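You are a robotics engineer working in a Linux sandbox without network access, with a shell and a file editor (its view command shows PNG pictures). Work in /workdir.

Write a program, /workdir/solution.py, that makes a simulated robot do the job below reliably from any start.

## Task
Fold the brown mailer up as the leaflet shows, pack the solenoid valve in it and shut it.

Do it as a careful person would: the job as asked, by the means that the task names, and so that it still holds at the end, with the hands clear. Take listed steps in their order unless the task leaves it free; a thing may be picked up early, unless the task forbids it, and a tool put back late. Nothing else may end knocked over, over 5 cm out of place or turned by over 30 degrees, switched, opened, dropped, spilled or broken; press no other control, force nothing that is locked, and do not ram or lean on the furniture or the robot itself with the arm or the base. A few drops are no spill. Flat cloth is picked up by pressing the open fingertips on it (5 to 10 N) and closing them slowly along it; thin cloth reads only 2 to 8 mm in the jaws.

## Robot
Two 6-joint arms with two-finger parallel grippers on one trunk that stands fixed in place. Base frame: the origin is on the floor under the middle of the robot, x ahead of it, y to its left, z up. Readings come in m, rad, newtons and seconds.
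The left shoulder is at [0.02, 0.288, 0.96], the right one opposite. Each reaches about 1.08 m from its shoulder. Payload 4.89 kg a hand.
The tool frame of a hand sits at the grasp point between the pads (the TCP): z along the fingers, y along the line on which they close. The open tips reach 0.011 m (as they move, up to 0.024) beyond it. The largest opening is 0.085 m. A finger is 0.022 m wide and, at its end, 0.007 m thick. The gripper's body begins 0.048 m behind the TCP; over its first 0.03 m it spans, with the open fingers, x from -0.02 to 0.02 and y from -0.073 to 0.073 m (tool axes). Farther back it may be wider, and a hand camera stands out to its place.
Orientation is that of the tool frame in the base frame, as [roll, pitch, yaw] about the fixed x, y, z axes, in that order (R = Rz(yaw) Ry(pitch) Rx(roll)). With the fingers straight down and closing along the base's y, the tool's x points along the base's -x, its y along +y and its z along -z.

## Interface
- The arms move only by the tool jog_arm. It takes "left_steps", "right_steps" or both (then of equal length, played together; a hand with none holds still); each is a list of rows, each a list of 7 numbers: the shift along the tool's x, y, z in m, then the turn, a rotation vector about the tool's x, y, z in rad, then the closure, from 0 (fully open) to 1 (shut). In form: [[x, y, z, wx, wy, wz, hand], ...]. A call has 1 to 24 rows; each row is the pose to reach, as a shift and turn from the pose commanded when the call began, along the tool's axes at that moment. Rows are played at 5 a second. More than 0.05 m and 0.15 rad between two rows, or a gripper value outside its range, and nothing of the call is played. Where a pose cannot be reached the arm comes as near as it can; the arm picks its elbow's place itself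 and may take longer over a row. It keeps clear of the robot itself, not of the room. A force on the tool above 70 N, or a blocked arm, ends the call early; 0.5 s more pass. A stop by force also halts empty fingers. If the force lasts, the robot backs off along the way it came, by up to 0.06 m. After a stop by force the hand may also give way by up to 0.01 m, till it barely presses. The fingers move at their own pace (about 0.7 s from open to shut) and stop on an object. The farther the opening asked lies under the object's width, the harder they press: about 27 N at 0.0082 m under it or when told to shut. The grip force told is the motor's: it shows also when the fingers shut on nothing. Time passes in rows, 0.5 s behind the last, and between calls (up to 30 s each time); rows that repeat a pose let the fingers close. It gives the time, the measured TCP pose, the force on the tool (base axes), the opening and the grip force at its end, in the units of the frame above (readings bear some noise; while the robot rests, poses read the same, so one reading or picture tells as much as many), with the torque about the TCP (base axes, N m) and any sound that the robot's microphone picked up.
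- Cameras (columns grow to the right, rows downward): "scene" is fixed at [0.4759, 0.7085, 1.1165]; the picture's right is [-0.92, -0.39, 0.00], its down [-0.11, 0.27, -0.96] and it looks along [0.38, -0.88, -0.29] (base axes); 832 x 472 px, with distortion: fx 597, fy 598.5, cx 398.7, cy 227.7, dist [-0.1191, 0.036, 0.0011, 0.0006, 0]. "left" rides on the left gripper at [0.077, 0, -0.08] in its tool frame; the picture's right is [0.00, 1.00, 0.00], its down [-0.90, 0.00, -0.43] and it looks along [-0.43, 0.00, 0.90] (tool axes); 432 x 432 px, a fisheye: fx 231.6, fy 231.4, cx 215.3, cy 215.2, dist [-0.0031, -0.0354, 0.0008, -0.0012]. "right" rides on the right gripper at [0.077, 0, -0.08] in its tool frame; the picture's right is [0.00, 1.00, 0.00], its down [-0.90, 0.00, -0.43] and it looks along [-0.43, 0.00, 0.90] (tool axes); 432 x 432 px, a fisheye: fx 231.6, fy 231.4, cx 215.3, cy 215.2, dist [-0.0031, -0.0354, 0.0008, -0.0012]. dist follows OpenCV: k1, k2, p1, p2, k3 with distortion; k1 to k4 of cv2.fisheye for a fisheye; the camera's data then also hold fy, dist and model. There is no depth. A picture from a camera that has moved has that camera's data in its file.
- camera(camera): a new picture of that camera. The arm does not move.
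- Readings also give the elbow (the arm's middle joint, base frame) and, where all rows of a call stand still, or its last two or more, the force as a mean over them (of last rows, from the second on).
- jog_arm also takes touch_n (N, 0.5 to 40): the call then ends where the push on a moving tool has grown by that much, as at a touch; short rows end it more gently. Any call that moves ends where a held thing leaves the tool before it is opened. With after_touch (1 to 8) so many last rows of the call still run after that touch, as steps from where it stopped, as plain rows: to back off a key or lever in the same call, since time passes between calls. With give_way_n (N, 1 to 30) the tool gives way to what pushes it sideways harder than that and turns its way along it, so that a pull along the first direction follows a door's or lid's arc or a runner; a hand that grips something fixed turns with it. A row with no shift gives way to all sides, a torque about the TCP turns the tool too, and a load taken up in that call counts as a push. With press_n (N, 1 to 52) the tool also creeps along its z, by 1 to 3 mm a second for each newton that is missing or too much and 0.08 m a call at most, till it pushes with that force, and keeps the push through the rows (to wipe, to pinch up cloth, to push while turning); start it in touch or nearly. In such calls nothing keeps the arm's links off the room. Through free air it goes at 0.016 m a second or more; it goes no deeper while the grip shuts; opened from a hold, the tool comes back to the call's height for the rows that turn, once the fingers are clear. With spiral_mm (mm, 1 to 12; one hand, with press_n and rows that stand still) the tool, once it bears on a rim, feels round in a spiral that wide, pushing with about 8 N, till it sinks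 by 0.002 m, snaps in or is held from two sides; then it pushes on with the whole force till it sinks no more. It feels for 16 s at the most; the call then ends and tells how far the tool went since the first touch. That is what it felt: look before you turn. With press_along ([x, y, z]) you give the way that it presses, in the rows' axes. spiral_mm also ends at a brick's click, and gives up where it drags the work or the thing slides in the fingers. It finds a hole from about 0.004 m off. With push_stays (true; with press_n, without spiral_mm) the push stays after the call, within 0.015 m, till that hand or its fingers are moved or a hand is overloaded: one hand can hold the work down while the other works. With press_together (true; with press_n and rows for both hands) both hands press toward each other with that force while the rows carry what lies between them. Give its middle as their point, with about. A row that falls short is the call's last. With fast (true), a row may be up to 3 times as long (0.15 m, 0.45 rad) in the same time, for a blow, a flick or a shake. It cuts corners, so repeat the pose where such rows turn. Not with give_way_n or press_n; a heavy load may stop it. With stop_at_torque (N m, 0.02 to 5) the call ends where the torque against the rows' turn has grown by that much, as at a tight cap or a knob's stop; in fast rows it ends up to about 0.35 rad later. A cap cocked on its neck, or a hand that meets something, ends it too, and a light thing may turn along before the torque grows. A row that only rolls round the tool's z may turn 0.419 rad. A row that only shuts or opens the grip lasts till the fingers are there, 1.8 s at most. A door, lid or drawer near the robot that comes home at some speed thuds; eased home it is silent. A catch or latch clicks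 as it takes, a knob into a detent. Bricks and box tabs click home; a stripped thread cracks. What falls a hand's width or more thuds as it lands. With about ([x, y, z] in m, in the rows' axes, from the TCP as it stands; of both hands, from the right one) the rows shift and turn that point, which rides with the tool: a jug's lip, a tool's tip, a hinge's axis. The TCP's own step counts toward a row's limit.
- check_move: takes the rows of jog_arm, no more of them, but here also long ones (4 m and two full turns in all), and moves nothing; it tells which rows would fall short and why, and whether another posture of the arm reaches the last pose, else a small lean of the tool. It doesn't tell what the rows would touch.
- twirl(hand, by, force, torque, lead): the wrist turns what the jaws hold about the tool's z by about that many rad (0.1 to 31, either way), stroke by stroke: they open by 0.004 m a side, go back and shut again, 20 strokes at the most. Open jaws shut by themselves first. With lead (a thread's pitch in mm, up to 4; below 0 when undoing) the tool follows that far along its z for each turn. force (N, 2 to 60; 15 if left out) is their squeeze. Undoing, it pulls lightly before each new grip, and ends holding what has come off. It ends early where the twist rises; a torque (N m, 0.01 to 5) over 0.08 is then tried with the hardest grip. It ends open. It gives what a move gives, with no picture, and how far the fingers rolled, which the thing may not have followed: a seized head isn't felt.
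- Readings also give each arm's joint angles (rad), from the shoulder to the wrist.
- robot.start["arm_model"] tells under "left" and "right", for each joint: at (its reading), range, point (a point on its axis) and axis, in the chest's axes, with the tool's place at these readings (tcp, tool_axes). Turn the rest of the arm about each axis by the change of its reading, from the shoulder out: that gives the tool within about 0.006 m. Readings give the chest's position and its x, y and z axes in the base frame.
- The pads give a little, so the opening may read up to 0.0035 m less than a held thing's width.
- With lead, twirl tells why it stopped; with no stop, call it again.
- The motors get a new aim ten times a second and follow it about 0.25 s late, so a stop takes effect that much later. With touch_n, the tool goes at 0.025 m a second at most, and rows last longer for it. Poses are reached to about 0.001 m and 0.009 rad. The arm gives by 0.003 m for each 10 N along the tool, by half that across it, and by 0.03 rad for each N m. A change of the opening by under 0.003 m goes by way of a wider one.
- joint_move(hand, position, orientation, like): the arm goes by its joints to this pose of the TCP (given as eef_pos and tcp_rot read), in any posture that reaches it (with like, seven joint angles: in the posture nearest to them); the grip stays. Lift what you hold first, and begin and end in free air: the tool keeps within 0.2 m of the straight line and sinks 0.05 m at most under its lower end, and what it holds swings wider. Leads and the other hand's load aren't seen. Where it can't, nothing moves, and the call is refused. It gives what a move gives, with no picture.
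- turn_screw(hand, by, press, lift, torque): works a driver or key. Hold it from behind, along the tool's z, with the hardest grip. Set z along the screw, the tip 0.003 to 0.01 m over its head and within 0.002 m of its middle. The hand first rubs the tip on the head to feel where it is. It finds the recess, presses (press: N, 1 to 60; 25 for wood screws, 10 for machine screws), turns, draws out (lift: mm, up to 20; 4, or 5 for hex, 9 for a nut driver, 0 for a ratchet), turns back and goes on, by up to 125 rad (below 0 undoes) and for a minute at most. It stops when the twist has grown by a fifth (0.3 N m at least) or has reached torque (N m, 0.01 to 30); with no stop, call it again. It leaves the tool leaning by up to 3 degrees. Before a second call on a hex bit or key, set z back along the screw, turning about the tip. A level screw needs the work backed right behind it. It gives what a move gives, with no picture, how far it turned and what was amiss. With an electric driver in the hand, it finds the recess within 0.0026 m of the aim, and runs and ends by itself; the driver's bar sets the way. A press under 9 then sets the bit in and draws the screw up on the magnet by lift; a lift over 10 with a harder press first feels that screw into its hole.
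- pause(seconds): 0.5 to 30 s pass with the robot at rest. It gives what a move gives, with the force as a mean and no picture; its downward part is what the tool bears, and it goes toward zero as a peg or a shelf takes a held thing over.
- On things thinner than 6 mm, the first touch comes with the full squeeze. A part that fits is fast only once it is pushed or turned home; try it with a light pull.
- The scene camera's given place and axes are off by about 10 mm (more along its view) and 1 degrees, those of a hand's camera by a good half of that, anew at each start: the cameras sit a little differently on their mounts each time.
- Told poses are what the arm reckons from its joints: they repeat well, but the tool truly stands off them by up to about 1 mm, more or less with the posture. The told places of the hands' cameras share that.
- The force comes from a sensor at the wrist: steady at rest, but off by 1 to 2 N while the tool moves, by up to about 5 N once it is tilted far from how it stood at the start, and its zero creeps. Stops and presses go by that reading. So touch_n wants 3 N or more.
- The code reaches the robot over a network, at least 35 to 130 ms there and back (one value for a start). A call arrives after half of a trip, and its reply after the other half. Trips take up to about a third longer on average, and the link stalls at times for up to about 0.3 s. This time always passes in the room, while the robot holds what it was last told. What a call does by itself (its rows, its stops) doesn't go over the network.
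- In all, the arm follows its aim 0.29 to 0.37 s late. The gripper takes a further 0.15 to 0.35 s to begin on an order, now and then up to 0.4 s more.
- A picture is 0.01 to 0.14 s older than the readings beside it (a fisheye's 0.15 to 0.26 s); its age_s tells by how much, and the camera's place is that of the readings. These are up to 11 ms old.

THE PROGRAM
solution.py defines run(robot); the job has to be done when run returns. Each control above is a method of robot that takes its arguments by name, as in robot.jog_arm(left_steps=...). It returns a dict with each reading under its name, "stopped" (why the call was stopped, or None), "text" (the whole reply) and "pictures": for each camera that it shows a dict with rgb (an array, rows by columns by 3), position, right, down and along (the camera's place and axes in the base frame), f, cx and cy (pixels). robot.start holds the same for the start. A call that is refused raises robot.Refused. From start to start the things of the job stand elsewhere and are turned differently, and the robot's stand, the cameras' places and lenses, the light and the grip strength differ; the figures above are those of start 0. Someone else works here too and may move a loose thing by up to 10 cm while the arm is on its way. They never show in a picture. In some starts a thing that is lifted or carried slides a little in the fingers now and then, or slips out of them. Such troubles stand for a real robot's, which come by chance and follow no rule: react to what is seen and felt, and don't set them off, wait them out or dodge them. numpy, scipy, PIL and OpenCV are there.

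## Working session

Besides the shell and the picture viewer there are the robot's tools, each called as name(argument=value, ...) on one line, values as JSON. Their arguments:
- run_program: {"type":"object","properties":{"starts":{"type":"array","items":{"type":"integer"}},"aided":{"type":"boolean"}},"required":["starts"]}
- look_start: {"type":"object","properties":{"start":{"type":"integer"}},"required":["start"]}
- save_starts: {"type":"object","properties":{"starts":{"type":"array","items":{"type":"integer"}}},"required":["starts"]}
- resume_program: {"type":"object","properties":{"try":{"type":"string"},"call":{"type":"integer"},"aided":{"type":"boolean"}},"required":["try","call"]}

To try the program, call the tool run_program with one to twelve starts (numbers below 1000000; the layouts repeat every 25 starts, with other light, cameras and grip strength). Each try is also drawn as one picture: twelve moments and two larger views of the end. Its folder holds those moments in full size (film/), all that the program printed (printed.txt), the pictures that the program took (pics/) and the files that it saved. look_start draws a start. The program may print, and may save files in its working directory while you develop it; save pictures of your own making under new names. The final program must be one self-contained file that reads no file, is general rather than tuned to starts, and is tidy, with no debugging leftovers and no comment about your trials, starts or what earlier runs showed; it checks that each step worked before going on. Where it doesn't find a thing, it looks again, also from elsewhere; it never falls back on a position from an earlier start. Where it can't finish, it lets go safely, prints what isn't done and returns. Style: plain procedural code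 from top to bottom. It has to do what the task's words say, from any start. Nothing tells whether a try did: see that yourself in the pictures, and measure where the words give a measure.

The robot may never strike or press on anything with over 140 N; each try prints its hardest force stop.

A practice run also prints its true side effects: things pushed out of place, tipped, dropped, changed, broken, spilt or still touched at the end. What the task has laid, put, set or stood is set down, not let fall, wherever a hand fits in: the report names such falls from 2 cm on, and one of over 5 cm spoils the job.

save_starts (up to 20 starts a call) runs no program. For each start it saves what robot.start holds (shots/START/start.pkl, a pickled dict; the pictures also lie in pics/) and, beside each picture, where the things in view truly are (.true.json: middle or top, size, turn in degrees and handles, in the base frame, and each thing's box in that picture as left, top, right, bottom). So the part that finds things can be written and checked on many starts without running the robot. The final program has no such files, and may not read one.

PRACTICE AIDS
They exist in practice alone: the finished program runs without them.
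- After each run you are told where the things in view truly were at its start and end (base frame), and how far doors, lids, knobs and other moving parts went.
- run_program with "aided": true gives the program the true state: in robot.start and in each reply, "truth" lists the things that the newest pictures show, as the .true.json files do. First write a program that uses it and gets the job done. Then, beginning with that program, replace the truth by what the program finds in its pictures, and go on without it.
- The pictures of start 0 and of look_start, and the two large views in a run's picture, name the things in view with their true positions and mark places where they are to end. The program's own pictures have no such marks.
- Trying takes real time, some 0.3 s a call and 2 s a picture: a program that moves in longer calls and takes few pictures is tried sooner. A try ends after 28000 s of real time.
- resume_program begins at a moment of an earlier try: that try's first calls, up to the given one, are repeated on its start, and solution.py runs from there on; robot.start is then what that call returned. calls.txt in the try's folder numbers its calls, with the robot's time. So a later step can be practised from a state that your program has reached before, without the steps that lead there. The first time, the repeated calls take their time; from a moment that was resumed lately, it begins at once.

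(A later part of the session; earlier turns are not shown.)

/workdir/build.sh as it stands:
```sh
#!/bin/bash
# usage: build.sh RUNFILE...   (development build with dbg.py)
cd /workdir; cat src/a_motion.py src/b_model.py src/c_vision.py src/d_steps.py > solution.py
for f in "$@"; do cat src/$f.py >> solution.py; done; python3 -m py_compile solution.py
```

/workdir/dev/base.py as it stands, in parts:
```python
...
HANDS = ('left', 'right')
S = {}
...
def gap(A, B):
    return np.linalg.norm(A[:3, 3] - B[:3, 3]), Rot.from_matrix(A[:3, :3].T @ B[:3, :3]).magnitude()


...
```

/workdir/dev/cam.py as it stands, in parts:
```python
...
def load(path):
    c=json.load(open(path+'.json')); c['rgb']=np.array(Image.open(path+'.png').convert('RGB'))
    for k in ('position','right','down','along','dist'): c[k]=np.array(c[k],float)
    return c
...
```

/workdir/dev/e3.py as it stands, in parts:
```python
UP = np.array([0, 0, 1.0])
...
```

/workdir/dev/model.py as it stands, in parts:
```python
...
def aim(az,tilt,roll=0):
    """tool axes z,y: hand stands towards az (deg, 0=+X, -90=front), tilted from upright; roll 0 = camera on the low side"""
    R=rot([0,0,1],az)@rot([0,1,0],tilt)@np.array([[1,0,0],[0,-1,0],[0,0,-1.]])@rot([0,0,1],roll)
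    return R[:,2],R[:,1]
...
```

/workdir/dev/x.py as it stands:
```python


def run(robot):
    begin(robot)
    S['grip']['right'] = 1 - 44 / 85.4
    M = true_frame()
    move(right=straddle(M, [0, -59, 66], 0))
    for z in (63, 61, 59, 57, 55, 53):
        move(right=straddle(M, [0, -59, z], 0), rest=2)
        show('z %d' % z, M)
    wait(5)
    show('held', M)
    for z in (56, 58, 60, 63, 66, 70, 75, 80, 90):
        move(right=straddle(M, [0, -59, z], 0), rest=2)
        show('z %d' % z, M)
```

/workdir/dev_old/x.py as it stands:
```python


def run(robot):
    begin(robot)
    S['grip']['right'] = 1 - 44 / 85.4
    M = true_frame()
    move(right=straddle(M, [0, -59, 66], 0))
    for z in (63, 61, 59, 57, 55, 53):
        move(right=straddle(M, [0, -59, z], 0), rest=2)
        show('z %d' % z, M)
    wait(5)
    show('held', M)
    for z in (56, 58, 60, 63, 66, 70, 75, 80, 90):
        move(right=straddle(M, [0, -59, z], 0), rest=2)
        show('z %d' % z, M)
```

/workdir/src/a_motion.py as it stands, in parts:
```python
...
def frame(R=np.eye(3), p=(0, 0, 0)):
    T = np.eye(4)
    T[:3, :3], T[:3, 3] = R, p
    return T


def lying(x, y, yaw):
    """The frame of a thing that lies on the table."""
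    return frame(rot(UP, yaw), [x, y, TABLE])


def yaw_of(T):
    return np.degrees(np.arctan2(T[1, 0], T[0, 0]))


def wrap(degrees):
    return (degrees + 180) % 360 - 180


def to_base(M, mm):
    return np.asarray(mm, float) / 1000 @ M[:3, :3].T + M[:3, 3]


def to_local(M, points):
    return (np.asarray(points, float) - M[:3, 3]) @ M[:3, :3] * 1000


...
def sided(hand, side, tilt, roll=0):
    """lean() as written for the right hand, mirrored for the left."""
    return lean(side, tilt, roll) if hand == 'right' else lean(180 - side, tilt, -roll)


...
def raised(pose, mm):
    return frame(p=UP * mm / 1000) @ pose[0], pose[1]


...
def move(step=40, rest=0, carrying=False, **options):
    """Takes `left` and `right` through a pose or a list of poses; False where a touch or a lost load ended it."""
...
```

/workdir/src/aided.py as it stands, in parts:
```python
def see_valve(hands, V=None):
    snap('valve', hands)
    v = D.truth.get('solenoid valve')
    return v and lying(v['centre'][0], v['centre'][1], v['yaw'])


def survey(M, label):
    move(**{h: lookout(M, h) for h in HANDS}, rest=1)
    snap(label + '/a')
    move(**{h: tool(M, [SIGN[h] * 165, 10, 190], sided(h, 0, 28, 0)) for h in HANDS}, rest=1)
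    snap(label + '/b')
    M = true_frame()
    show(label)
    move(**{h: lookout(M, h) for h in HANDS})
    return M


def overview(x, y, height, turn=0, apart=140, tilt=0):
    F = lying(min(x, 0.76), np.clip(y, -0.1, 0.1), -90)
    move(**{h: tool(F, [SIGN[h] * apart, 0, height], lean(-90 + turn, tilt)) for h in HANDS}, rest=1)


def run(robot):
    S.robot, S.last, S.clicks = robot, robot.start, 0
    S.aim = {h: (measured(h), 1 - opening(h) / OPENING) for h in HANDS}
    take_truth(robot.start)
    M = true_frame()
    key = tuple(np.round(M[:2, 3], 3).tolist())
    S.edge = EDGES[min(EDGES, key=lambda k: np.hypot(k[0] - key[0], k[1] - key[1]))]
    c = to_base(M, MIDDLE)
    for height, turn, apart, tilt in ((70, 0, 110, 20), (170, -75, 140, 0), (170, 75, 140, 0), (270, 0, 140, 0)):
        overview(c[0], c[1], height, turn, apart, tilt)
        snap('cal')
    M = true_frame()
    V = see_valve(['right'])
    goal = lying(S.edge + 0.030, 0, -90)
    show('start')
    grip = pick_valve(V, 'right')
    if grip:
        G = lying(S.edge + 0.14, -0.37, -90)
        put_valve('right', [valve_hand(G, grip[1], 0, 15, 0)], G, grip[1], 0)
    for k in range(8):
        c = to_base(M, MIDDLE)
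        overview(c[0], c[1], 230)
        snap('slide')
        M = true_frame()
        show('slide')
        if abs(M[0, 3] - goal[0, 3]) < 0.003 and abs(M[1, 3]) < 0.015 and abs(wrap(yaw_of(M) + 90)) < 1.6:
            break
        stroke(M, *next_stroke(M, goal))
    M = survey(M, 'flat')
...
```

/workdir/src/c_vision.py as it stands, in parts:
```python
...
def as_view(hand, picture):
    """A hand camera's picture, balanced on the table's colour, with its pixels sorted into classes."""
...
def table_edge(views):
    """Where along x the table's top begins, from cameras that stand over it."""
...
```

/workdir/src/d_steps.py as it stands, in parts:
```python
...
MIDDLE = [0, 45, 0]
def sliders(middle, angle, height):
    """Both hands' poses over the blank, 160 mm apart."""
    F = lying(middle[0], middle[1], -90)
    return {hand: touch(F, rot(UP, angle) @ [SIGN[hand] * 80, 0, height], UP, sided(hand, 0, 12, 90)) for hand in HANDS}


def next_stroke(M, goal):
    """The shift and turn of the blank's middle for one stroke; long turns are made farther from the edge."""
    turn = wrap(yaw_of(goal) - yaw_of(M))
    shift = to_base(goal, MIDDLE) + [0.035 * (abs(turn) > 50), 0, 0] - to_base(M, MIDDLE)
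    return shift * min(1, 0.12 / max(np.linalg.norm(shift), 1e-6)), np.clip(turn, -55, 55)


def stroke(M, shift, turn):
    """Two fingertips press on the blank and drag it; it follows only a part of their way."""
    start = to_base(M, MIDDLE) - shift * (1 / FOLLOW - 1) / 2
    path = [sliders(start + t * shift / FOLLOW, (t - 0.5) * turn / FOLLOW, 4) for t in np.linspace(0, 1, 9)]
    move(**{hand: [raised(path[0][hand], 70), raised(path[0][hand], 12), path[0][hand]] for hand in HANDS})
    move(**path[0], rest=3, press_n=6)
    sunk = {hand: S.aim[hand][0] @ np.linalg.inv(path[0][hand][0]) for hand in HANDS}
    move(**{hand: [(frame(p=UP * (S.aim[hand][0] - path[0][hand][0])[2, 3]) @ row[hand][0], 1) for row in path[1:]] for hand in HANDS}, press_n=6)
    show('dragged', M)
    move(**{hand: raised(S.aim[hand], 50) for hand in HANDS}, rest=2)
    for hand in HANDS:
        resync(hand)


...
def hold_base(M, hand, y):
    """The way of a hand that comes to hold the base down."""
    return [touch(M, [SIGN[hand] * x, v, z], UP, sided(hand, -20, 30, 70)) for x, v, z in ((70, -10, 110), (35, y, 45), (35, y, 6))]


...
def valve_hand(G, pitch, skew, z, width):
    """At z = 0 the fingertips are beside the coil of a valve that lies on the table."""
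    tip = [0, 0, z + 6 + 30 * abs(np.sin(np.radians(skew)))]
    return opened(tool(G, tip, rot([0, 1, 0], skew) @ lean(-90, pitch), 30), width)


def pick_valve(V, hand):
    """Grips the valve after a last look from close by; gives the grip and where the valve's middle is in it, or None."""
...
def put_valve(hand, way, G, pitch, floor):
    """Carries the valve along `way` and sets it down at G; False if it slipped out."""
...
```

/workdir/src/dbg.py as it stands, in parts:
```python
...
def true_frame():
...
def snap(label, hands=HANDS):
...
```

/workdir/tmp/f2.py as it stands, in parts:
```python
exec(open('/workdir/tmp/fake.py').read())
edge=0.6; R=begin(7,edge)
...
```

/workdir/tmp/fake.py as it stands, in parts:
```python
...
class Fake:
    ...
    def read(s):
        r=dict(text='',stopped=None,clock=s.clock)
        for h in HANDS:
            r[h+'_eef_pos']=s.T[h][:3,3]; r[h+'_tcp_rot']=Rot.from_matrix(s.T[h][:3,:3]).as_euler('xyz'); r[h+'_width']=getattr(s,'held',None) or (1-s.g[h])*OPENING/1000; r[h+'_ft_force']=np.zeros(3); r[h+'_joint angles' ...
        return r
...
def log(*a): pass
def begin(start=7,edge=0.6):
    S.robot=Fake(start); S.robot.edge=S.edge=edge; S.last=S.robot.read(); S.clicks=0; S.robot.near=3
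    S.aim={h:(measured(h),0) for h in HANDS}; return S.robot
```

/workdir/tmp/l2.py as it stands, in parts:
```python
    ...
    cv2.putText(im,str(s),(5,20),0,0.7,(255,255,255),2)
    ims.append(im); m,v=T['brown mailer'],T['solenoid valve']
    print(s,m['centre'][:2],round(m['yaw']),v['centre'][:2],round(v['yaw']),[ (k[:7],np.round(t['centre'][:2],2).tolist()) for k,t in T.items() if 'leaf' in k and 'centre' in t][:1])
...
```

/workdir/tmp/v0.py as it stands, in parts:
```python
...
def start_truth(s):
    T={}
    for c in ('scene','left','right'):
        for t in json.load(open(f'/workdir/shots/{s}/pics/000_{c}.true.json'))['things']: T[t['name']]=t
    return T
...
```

View /workdir/tmp/a.png

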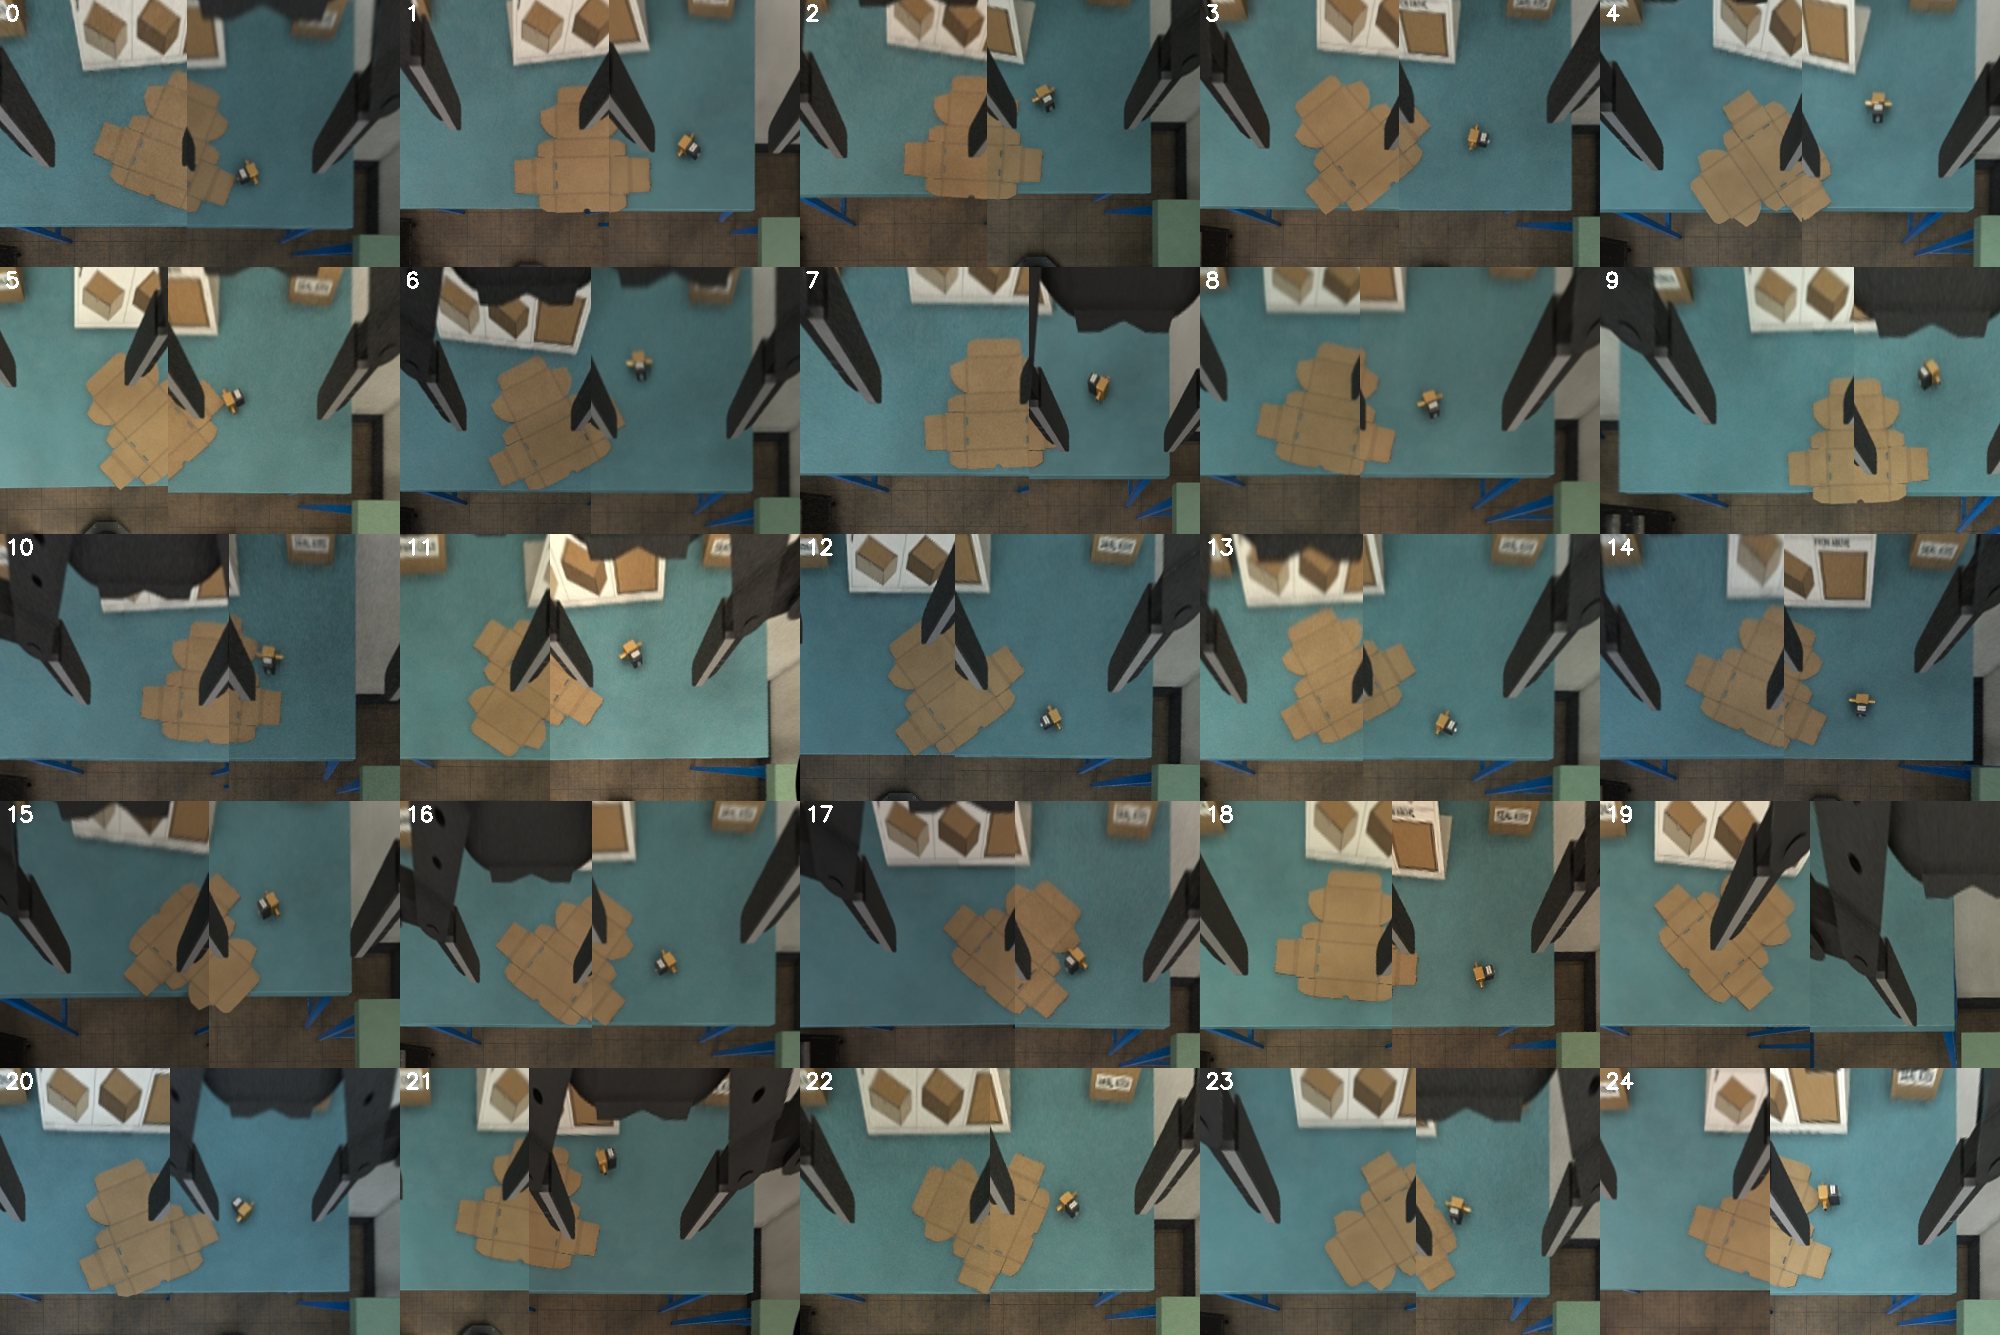

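```bash
cd /workdir && python3 - <<'EOF'
import re
s=open('src/d_steps.py').read()
s=s.replace("    sunk = {hand: S.aim[hand][0] @ np.linalg.inv(path[0][hand][0]) for hand in HANDS}\n","")
s=s.replace("((70, -10, 110), (35, y, 45), (35, y, 6))","((60, -10, 110), (25, y, 60), (25, y, 6))")
open('src/d_steps.py','w').write(s)
s=open('src/aided.py').read()
a=s.index("    key = tuple"); b=s.index("    M = true_frame()\n    V = see_valve")
s=s[:a]+'''    c = to_base(M, MIDDLE)
    views = []
    for height, turn, apart, tilt in ((270, 0, 140, 0), (170, -75, 140, 0), (170, 75, 140, 0), (70, 0, 110, 20)):
        overview(c[0], c[1], height, turn, apart, tilt)
        views += [as_view(h, p) for h, p in snap('cal').items()]
    M = true_frame()
    S.mounts = {h: np.zeros(6) for h in HANDS}
    F, _, n = fit(views, MAILER, M, {}, {}, calibrate=True)
    S.edge = table_edge(views)
    log('cal', n, np.round(to_local(M, F[:3, 3]), 1), round(wrap(yaw_of(F) - yaw_of(M)), 2), {h: np.round(m, 1).tolist() for h, m in S.mounts.items()}, S.edge)
    overview(c[0], c[1], 200)
'''+s[b:]
s=s.replace("lying(S.edge + 0.14, -0.37, -90)","lying(S.edge + 0.14, -0.39, -90)")
s=s.replace("""        put_valve('right', [valve_hand(G, grip[1], 0, 15, 0)], G, grip[1], 0)
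""","""        put_valve('right', [valve_hand(G, grip[1], 0, 15, 0)], G, grip[1], 0)
    move(right=raised(S.aim['right'], 100))
""")
open('src/aided.py','w').write(s)
EOF
cat > tmp/f3.py <<'EOF'
exec(open('/workdir/tmp/fake.py').read())
import json
src=open('/workdir/src/aided.py').read(); exec(src[src.index('def overview'):src.index('def run')])
def truth(s):
    T={}
    for c in ('scene','left','right'):
        for t in json.load(open(f'/workdir/shots/{s}/pics/000_{c}.true.json'))['things']: T[t['name']]=t
    return T
EDGE=[.575,.62,.665,.61,.615,.579,.575,.585,.575,.575,.58,.58,.584,.575,.57,.66,.58,.58,.575,.56,.575,.585,.575,.575,.575]
for s in range(int(sys.argv[1]),25,2):
    R=begin(s,EDGE[s]); R.label=f's{s}'; T=truth(s); m,v=T['brown mailer'],T['solenoid valve']
    M=lying(*m['centre'][:2],m['yaw']); V=lying(*v['centre'][:2],v['yaw']); c=to_base(M,MIDDLE)
    for height, turn, apart, tilt in ((270, 0, 140, 0), (170, -75, 140, 0), (170, 75, 140, 0), (70, 0, 110, 20),(200,0,140,0)): overview(c[0], c[1], height, turn, apart, tilt)
    see_valve=lambda h,V: V
    R.held=0.03; G,pitch,mid=pick_valve(V,'right')
    G = lying(S.edge + 0.14, -0.39, -90); put_valve('right', [valve_hand(G, pitch, 0, 15, 0)], G, pitch, 0); R.held=None
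    move(right=raised(S.aim['right'], 100))
    goal=lying(S.edge+0.03,0,-90)
    for k in range(8):
        c = to_base(M, MIDDLE); overview(c[0], c[1], 230)
        if gap(M,goal)[0]<0.002 and gap(M,goal)[1]<0.01: break
        sh,turn=next_stroke(M,goal); stroke(M,sh,turn); c=c+sh; M=lying(c[0],c[1],yaw_of(M)+turn)@frame(p=[0,-0.045,0])
    print('--',s,k,round(R.clock))
EOF
python3 tmp/f3.py 0 > tmp/o1.txt 2>&1 & python3 tmp/f3.py 1 > tmp/o2.txt 2>&1; wait; cat tmp/o1.txt tmp/o2.txt | cut -c1-200; python3 tmp/f2.py | sed 's/step:[0-9]* <lambda>:[0-9]* //; s/checked:[0-9]* //' | cut -c1-260 | head -8
```

```text
-- 0 2 53
-- 2 1 40
-- 4 3 60
-- 6 2 51
-- 8 2 50
-- 10 2 49
-- 12 2 53
-- 14 2 49
-- 16 1 41
-- 18 2 53
-- 20 2 51
-- 22 2 49
-- 24 2 52
-- 1 1 40
-- 3 2 51
-- 5 2 53
-- 7 2 50
-- 9 3 61
s11 16 stroke:26 r UNREACH 22 row5 q[0.3 1.4 0.  1.5 1.4 0.4] | r limit row6 q[0.35 1.4  0.15 1.62 1.37 0.35]
s11 17 stroke:27 r limit row0 q[0.35 1.41 0.23 1.71 1.37 0.35]
-- 11 3 60
-- 13 2 51
s15 16 stroke:26 l limit row5 q[0.31 1.32 0.24 1.63 1.37 0.32]
-- 15 3 63
s17 16 stroke:26 l UNREACH 57 row5 q[0.4 1.5 0.  1.5 1.4 0.4] | l limit row7 q[0.38 1.45 0.13 1.65 1.38 0.38]
s17 17 stroke:27 l limit row0 q[0.38 1.45 0.15 1.68 1.38 0.38]
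-- 17 2 49
-- 19 2 53
-- 21 2 53
-- 23 3 58
back 2 fold_back_wall:61 r:pad-~front wall 2 r15
front 14 fold_front_wall:83 r:pad-~base 3 r11
ears 23 fold_ears:113 r:pad-~base 3 r7
ears 25 fold_ears:117 HANDS 21 (coupler-,coupler+) row18
ears 27 fold_ears:117 HANDS 24 (coupler-,coupler+) row17
ears 34 fold_ears:113 l:pad+~base 3 r7 | l:coupler+~left front ear -2 r7 | l:coupler+~left back ear 4 r7
ears 36 fold_ears:117 HANDS 21 (coupler-,coupler+) row18
ears 38 fold_ears:117 HANDS 24 (coupler-,coupler+) row17
```

```bash
cd /workdir && grep -n "press_n" dev/e1.py dev/x.py | head; python3 - <<'EOF'
s=open('src/d_steps.py').read()
s=s.replace("sided(hand, -20, 30, 70)) for x, v, z in ((60, -10, 110), (25, y, 60), (25, y, 6))","sided(hand, -20, 24, 70)) for x, v, z in ((60, -10, 110), (30, y, 60), (30, y, 6))")
s=s.replace("sided(hand, 0, 12, 90)) for hand in HANDS}","sided(hand, -50, 20)) for hand in HANDS}")
s=s.replace("""    move(**path[0], rest=3, press_n=6)
""","""    down = (path[0]['left'][0][:3, :3].T @ -UP).tolist()
    move(**path[0], rest=3, press_n=6, press_along=down)
""").replace("for hand in HANDS}, press_n=6)","for hand in HANDS}, press_n=6, press_along=down)")
open('src/d_steps.py','w').write(s)
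EOF
python3 tmp/f3.py 0 > tmp/o1.txt 2>&1 & python3 tmp/f3.py 1 > tmp/o2.txt 2>&1; wait; cat tmp/o1.txt tmp/o2.txt | grep -v '^--' | cut -c1-200; python3 tmp/f2.py | sed 's/step:[0-9]* <lambda>:[0-9]* //; s/checked:[0-9]* //' | cut -c1-260 | head -12
```

```text
dev/e1.py:10:    move(right=hold('right'), rest=8, press_n=35, push_stays=True, press_along=list(S['aim']['right'][:3, :3].T @ D))
back 2 fold_back_wall:62 r:pad-~front wall 2 r15
front 14 fold_front_wall:84 r:pad-~base 3 r11
ears 23 fold_ears:114 r:pad-~base 3 r7
ears 25 fold_ears:118 HANDS 15 (coupler-,coupler+) row18
ears 27 fold_ears:118 HANDS 19 (coupler-,coupler+) row17
ears 34 fold_ears:114 l:pad+~base 3 r7 | l:coupler+~left front ear 1 r7 | l:coupler+~left back ear 4 r7
ears 36 fold_ears:118 HANDS 15 (coupler-,coupler+) row18
ears 38 fold_ears:118 HANDS 19 (coupler-,coupler+) row17
side 45 raise_side:139 r:pad-~base 3 r10 | r:coupler-~right front ear 1 r10 | r:coupler-~right back ear 4 r10
side 54 raise_side:139 l:pad+~base 3 r10 | l:coupler+~left front ear 1 r10 | l:coupler+~left back ear 4 r10
roll 63 roll_side:186 hold_ears:167 r:pad+~right front ear 5 r14 | r:pad-~right back ear 5 r14
roll 83 roll_side:188 l:pad+~left outer wall 3 r4 | l:pad+~left wall top 1 r4 | l:pad+~left inner wall 2 r4
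```

```bash
cd /workdir && sed -i 's/sided(hand, -20, 24, 70)) for x, v, z in ((60, -10, 110), (30, y, 60), (30, y, 6))/sided(hand, -20, 29, 70)) for x, v, z in ((60, -10, 110), (33, y, 60), (33, y, 6))/' src/d_steps.py && ./build.sh dbg aided
```

```text
(no output)
```

run_program(starts=[5,4,21], aided=true)

```text
start 5: the program ran to its end; ended at 558 s after 289 calls; force stops 0; side effects: none; picture: runs/029_start5/film.png
truly, at the start (base frame, m): brown mailer middle [0.745, 0.013, 0.741], turned -48.0 degrees; solenoid valve middle [0.851, -0.205, 0.753], turned -155.0 degrees; brown mailer inside top [0.748, 0.016, 0.743], turned -48.0 degrees; brown mailer left back ear middle [0.728, 0.151, 0.741], turned to 0.0 degrees (shut 90.0, open 0.0); brown mailer left lid wing middle [0.797, 0.197, 0.741], turned to 0.0 degrees (shut 90.0, open 0.0); brown mailer left inner wall middle [0.623, 0.149, 0.741], turned to 0.0 degrees (shut 90.0, open 0.0); brown mailer left wall top middle [0.643, 0.126, 0.741], turned to 0.0 degrees (shut 90.0, open 0.0); brown mailer left outer wall middle [0.664, 0.103, 0.741], turned to -0.0 degrees (shut 90.0, open 0.0); brown mailer right front ear middle [0.761, -0.125, 0.741], turned to -0.0 degrees (shut 90.0, open 0.0); brown mailer lid middle [0.865, 0.121, 0.741], turned to -0.0 degrees (shut 90.0, open 0.0); brown mailer front wall middle [0.684, -0.041, 0.741], turned to 0.0 degrees (shut 90.0, open 0.0); brown mailer back wall middle [0.805, 0.068, 0.741], turned to -0.0 degrees (shut 90.0, open 0.0); brown mailer left front ear middle [0.609, 0.044, 0.741], turned to -0.0 degrees (shut 90.0, open 0.0); brown mailer tuck flap middle [0.921, 0.172, 0.741], turned to -0.0 degrees (shut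 90.0, open 0.0); brown mailer right outer wall middle [0.826, -0.077, 0.741], turned to -0.0 degrees (shut 90.0, open 0.0); brown mailer right wall top middle [0.846, -0.1, 0.741], turned to 0.0 degrees (shut 90.0, open 0.0)
truly, at the end (base frame, m): brown mailer middle [0.651, -0.045, 0.741], turned -99.0 degrees; solenoid valve middle [0.654, -0.045, 0.756], turned 82.0 degrees; brown mailer inside top [0.655, -0.046, 0.743], turned -99.0 degrees; brown mailer right inner wall middle [0.623, -0.225, 0.742], turned to 0.0 degrees (shut 90.0, open 0.0); brown mailer left inner wall middle [0.679, 0.135, 0.742], turned to -0.0 degrees (shut 90.0, open 0.0); brown mailer right wall top middle [0.627, -0.195, 0.742], turned to -0.0 degrees (shut 90.0, open 0.0); brown mailer left wall top middle [0.675, 0.105, 0.742], turned to -0.0 degrees (shut 90.0, open 0.0); brown mailer right front ear middle [0.555, -0.141, 0.754], turned to 31.8 degrees (shut 90.0, open 0.0); brown mailer left back ear middle [0.716, 0.044, 0.776], turned to 70.7 degrees (shut 90.0, open 0.0); brown mailer right back ear middle [0.685, -0.141, 0.776], turned to 90.0 degrees (shut 90.0, open 0.0); brown mailer right lid wing middle [0.749, -0.164, 0.83], turned to 0.2 degrees (shut 90.0, open 0.0); brown mailer left lid wing middle [0.782, 0.038, 0.83], turned to -1.5 degrees (shut 90.0, open 0.0); brown mailer left front ear middle [0.589, 0.079, 0.747], turned to 13.0 degrees (shut 90.0, open 0.0); brown mailer right outer wall middle [0.632, -0.165, 0.742], turned to 0.1 degrees (shut 90.0, open 0.0); brown mailer left outer wall middle [0.67, 0.074, 0.742], turned to 0.3 degrees (shut 90.0, open 0.0); brown mailer lid middle [0.765, -0.063, 0.83], turned to -1.9 degrees (shut 90.0, open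 0.0)
truly, parts that move: brown mailer left back ear turns from 90 (shut) to 0 (open) degrees: 0 at the start, -1 to 136.4 on the way, 70.7 at the end; brown mailer left lid wing turns from 90 (shut) to 0 (open) degrees: 0 at the start, -6.1 to 1.4 on the way, -1.5 at the end; brown mailer left inner wall turns from 90 (shut) to 0 (open) degrees: 0 at the start, 0 to 0 on the way, -0 at the end; brown mailer left wall top turns from 90 (shut) to 0 (open) degrees: 0 at the start, 0 to 0 on the way, -0 at the end; brown mailer left outer wall turns from 90 (shut) to 0 (open) degrees: -0 at the start, -0 to 0.7 on the way, 0.3 at the end; brown mailer right front ear turns from 90 (shut) to 0 (open) degrees: -0 at the start, -0.3 to 73.8 on the way, 31.8 at the end; brown mailer lid turns from 90 (shut) to 0 (open) degrees: -0 at the start, -3.6 to 5.1 on the way, -1.9 at the end; brown mailer front wall turns from 90 (shut) to 0 (open) degrees: 0 at the start, -1.3 to 1.4 on the way, 0.1 at the end

start 4: the program crashed; ended at 414 s after 239 calls; force stops 0; side effects: none; picture: runs/029_start4/film.png
truly, at the start (base frame, m): brown mailer middle [0.789, -0.03, 0.741], turned 35.0 degrees; solenoid valve middle [0.903, -0.323, 0.753], turned 88.0 degrees; brown mailer inside top [0.787, -0.027, 0.743], turned 35.0 degrees; brown mailer left lid wing middle [0.613, 0.046, 0.741], turned to 0.0 degrees (shut 90.0, open 0.0); brown mailer tuck flap middle [0.655, 0.165, 0.741], turned to -0.0 degrees (shut 90.0, open 0.0); brown mailer lid middle [0.698, 0.103, 0.741], turned to -0.0 degrees (shut 90.0, open 0.0); brown mailer left back ear middle [0.651, -0.029, 0.741], turned to 0.0 degrees (shut 90.0, open 0.0); brown mailer back wall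 middle [0.743, 0.037, 0.741], turned to -0.0 degrees (shut 90.0, open 0.0); brown mailer left inner wall middle [0.639, -0.134, 0.741], turned to 0.0 degrees (shut 90.0, open 0.0); brown mailer right lid wing middle [0.781, 0.161, 0.741], turned to 0.0 degrees (shut 90.0, open 0.0); brown mailer left wall top middle [0.664, -0.116, 0.741], turned to 0.0 degrees (shut 90.0, open 0.0); brown mailer left outer wall middle [0.69, -0.099, 0.741], turned to -0.0 degrees (shut 90.0, open 0.0); brown mailer left front ear middle [0.741, -0.161, 0.741], turned to -0.0 degrees (shut 90.0, open 0.0); brown mailer right back ear middle [0.838, 0.1, 0.741], turned to 0.0 degrees (shut 90.0, open 0.0)
truly, at the end (base frame, m): brown mailer middle [0.738, 0.239, 0.741], turned 123.0 degrees; solenoid valve middle [0.782, -0.39, 0.753], turned 90.0 degrees; brown mailer inside top [0.735, 0.237, 0.743], turned 123.0 degrees; brown mailer left inner wall middle [0.799, 0.144, 0.807], turned to 91.7 degrees (shut 90.0, open 0.0); brown mailer left lid wing middle [0.72, 0.106, 0.845], turned to 1.1 degrees (shut 90.0, open 0.0); brown mailer left wall top middle [0.809, 0.129, 0.787], turned to -4.5 degrees (shut 90.0, open 0.0); brown mailer left front ear middle [0.818, 0.182, 0.772], turned to 87.5 degrees (shut 90.0, open 0.0); brown mailer tuck flap middle [0.645, 0.179, 0.916], turned to 0.8 degrees (shut 90.0, open 0.0); brown mailer lid middle [0.665, 0.192, 0.844], turned to -0.4 degrees (shut 90.0, open 0.0); brown mailer left outer wall middle [0.798, 0.146, 0.763], turned to 50.9 degrees (shut 90.0, open 0.0); brown mailer left back ear middle [0.754, 0.141, 0.774], turned to 87.4 degrees (shut 90.0, open 0.0); brown mailer front wall middle [0.789, 0.271, 0.768], turned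 to 77.3 degrees (shut 90.0, open 0.0); brown mailer back wall middle [0.686, 0.205, 0.768], turned to 72.2 degrees (shut 90.0, open 0.0); brown mailer right inner wall middle [0.68, 0.329, 0.811], turned to 45.1 degrees (shut 90.0, open 0.0); brown mailer right front ear middle [0.72, 0.334, 0.772], turned to 89.7 degrees (shut 90.0, open 0.0); brown mailer right lid wing middle [0.609, 0.277, 0.845], turned to 0.3 degrees (shut 90.0, open 0.0)
truly, parts that move: brown mailer left lid wing turns from 90 (shut) to 0 (open) degrees: 0 at the start, 0 to 1.4 on the way, 1.1 at the end; brown mailer tuck flap turns from 90 (shut) to 0 (open) degrees: -0 at the start, -0 to 1 on the way, 0.8 at the end; brown mailer lid turns from 90 (shut) to 0 (open) degrees: -0 at the start, -0.4 to 5 on the way, -0.4 at the end; brown mailer left back ear turns from 90 (shut) to 0 (open) degrees: 0 at the start, -1.4 to 152.9 on the way, 87.4 at the end; brown mailer back wall turns from 90 (shut) to 0 (open) degrees: -0 at the start, -0.5 to 135 on the way, 72.2 at the end; brown mailer left inner wall turns from 90 (shut) to 0 (open) degrees: 0 at the start, 0 to 152.7 on the way, 91.7 at the end; brown mailer right lid wing turns from 90 (shut) to 0 (open) degrees: 0 at the start, 0 to 0.4 on the way, 0.3 at the end; brown mailer left wall top turns from 90 (shut) to 0 (open) degrees: 0 at the start, -34.3 to 80.4 on the way, -4.5 at the end
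Traceback (most recent call last):
  File "solution.py", line 916, in run
    M = survey(M, 'tray')
  File "solution.py", line 858, in survey
    move(**{h: lookout(M, h) for h in HANDS})
    ~~~~^^^^^^^^^^^^^^^^^^^^^^^^^^^^^^^^^^^^^
  File "solution.py", line 158, in move
    S.last = S.robot.jog_arm(**{hand + '_steps': [as_step(hand, row[hand]) for row in call] for hand in ways}, **options)
             ~~~~~~~~~~~~~~~^^^^^^^^^^^^^^^^^^^^^^^^^^^^^^^^^^^^^^^^^^^^^^^^^^^^^^^^^^^^^^^^^^^^^^^^^^^^^^^^^^^^^^^^^^^^^
Refused: row 1 steps farther than a row can; nothing moved

start 21: the program ran to its end; ended at 559 s after 284 calls; force stops 0; side effects: none; picture: runs/029_start21/film.png
truly, at the start (base frame, m): brown mailer middle [0.771, 0.131, 0.741], turned -99.0 degrees; solenoid valve middle [0.97, -0.105, 0.753], turned -163.0 degrees; brown mailer inside top [0.775, 0.13, 0.743], turned -99.0 degrees; brown mailer left front ear middle [0.711, 0.256, 0.741], turned to -0.0 degrees (shut 90.0, open 0.0); brown mailer left inner wall middle [0.801, 0.31, 0.741], turned to 0.0 degrees (shut 90.0, open 0.0); brown mailer left wall top middle [0.796, 0.28, 0.741], turned to 0.0 degrees (shut 90.0, open 0.0); brown mailer left outer wall middle [0.791, 0.25, 0.741], turned to -0.0 degrees (shut 90.0, open 0.0); brown mailer front wall middle [0.691, 0.144, 0.741], turned to 0.0 degrees (shut 90.0, open 0.0); brown mailer left back ear middle [0.869, 0.229, 0.741], turned to 0.0 degrees (shut 90.0, open 0.0); brown mailer right front ear middle [0.673, 0.032, 0.741], turned to -0.0 degrees (shut 90.0, open 0.0); brown mailer right inner wall middle [0.741, -0.049, 0.741], turned to 0.0 degrees (shut 90.0, open 0.0); brown mailer right wall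 top middle [0.746, -0.019, 0.741], turned to 0.0 degrees (shut 90.0, open 0.0); brown mailer right outer wall middle [0.751, 0.011, 0.741], turned to -0.0 degrees (shut 90.0, open 0.0); brown mailer back wall middle [0.852, 0.117, 0.741], turned to -0.0 degrees (shut 90.0, open 0.0); brown mailer left lid wing middle [0.948, 0.204, 0.741], turned to 0.0 degrees (shut 90.0, open 0.0); brown mailer right back ear middle [0.831, 0.005, 0.741], turned to 0.0 degrees (shut 90.0, open 0.0)
truly, at the end (base frame, m): brown mailer middle [0.588, 0.332, 0.741], turned -106.0 degrees; solenoid valve middle [0.634, 0.163, 0.753], turned 90.0 degrees; brown mailer inside top [0.592, 0.331, 0.743], turned -106.0 degrees; brown mailer right inner wall middle [0.543, 0.175, 0.795], turned to -1.4 degrees (shut 90.0, open 0.0); brown mailer right wall top middle [0.55, 0.198, 0.778], turned to -1.4 degrees (shut 90.0, open 0.0); brown mailer right lid wing middle [0.657, 0.207, 0.839], turned to -1.1 degrees (shut 90.0, open 0.0); brown mailer left lid wing middle [0.711, 0.404, 0.84], turned to 0.8 degrees (shut 90.0, open 0.0); brown mailer right outer wall middle [0.556, 0.222, 0.759], turned to 38.3 degrees (shut 90.0, open 0.0); brown mailer left inner wall middle [0.637, 0.508, 0.742], turned to -0.1 degrees (shut 90.0, open 0.0); brown mailer left wall top middle [0.629, 0.479, 0.742], turned to 0.1 degrees (shut 90.0, open 0.0); brown mailer right back ear middle [0.605, 0.233, 0.775], turned to 88.1 degrees (shut 90.0, open 0.0); brown mailer left back ear middle [0.659, 0.417, 0.774], turned to 62.3 degrees (shut 90.0, open 0.0); brown mailer left outer wall middle [0.621, 0.449, 0.742], turned to 0.0 degrees (shut 90.0, open 0.0); brown mailer left front ear middle [0.543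, 0.463, 0.731], turned to 1.3 degrees (shut 90.0, open 0.0); brown mailer right front ear middle [0.483, 0.244, 0.728], turned to -6.4 degrees (shut 90.0, open 0.0); brown mailer lid middle [0.684, 0.305, 0.839], turned to -0.7 degrees (shut 90.0, open 0.0)
truly, parts that move: brown mailer left front ear turns from 90 (shut) to 0 (open) degrees: -0 at the start, -1.5 to 1.4 on the way, 1.3 at the end; brown mailer left inner wall turns from 90 (shut) to 0 (open) degrees: 0 at the start, -0.1 to 0 on the way, -0.1 at the end; brown mailer left wall top turns from 90 (shut) to 0 (open) degrees: 0 at the start, 0 to 0.2 on the way, 0.1 at the end; brown mailer left outer wall turns from 90 (shut) to 0 (open) degrees: -0 at the start, -0 to 0.7 on the way, 0 at the end; brown mailer front wall turns from 90 (shut) to 0 (open) degrees: 0 at the start, -37 to 0.3 on the way, -24.5 at the end; brown mailer left back ear turns from 90 (shut) to 0 (open) degrees: 0 at the start, -0.8 to 131.7 on the way, 62.3 at the end; brown mailer right front ear turns from 90 (shut) to 0 (open) degrees: -0 at the start, -9.5 to 0.3 on the way, -6.4 at the end; brown mailer right inner wall turns from 90 (shut) to 0 (open) degrees: 0 at the start, -1.4 to 1 on the way, -1.4 at the end
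```

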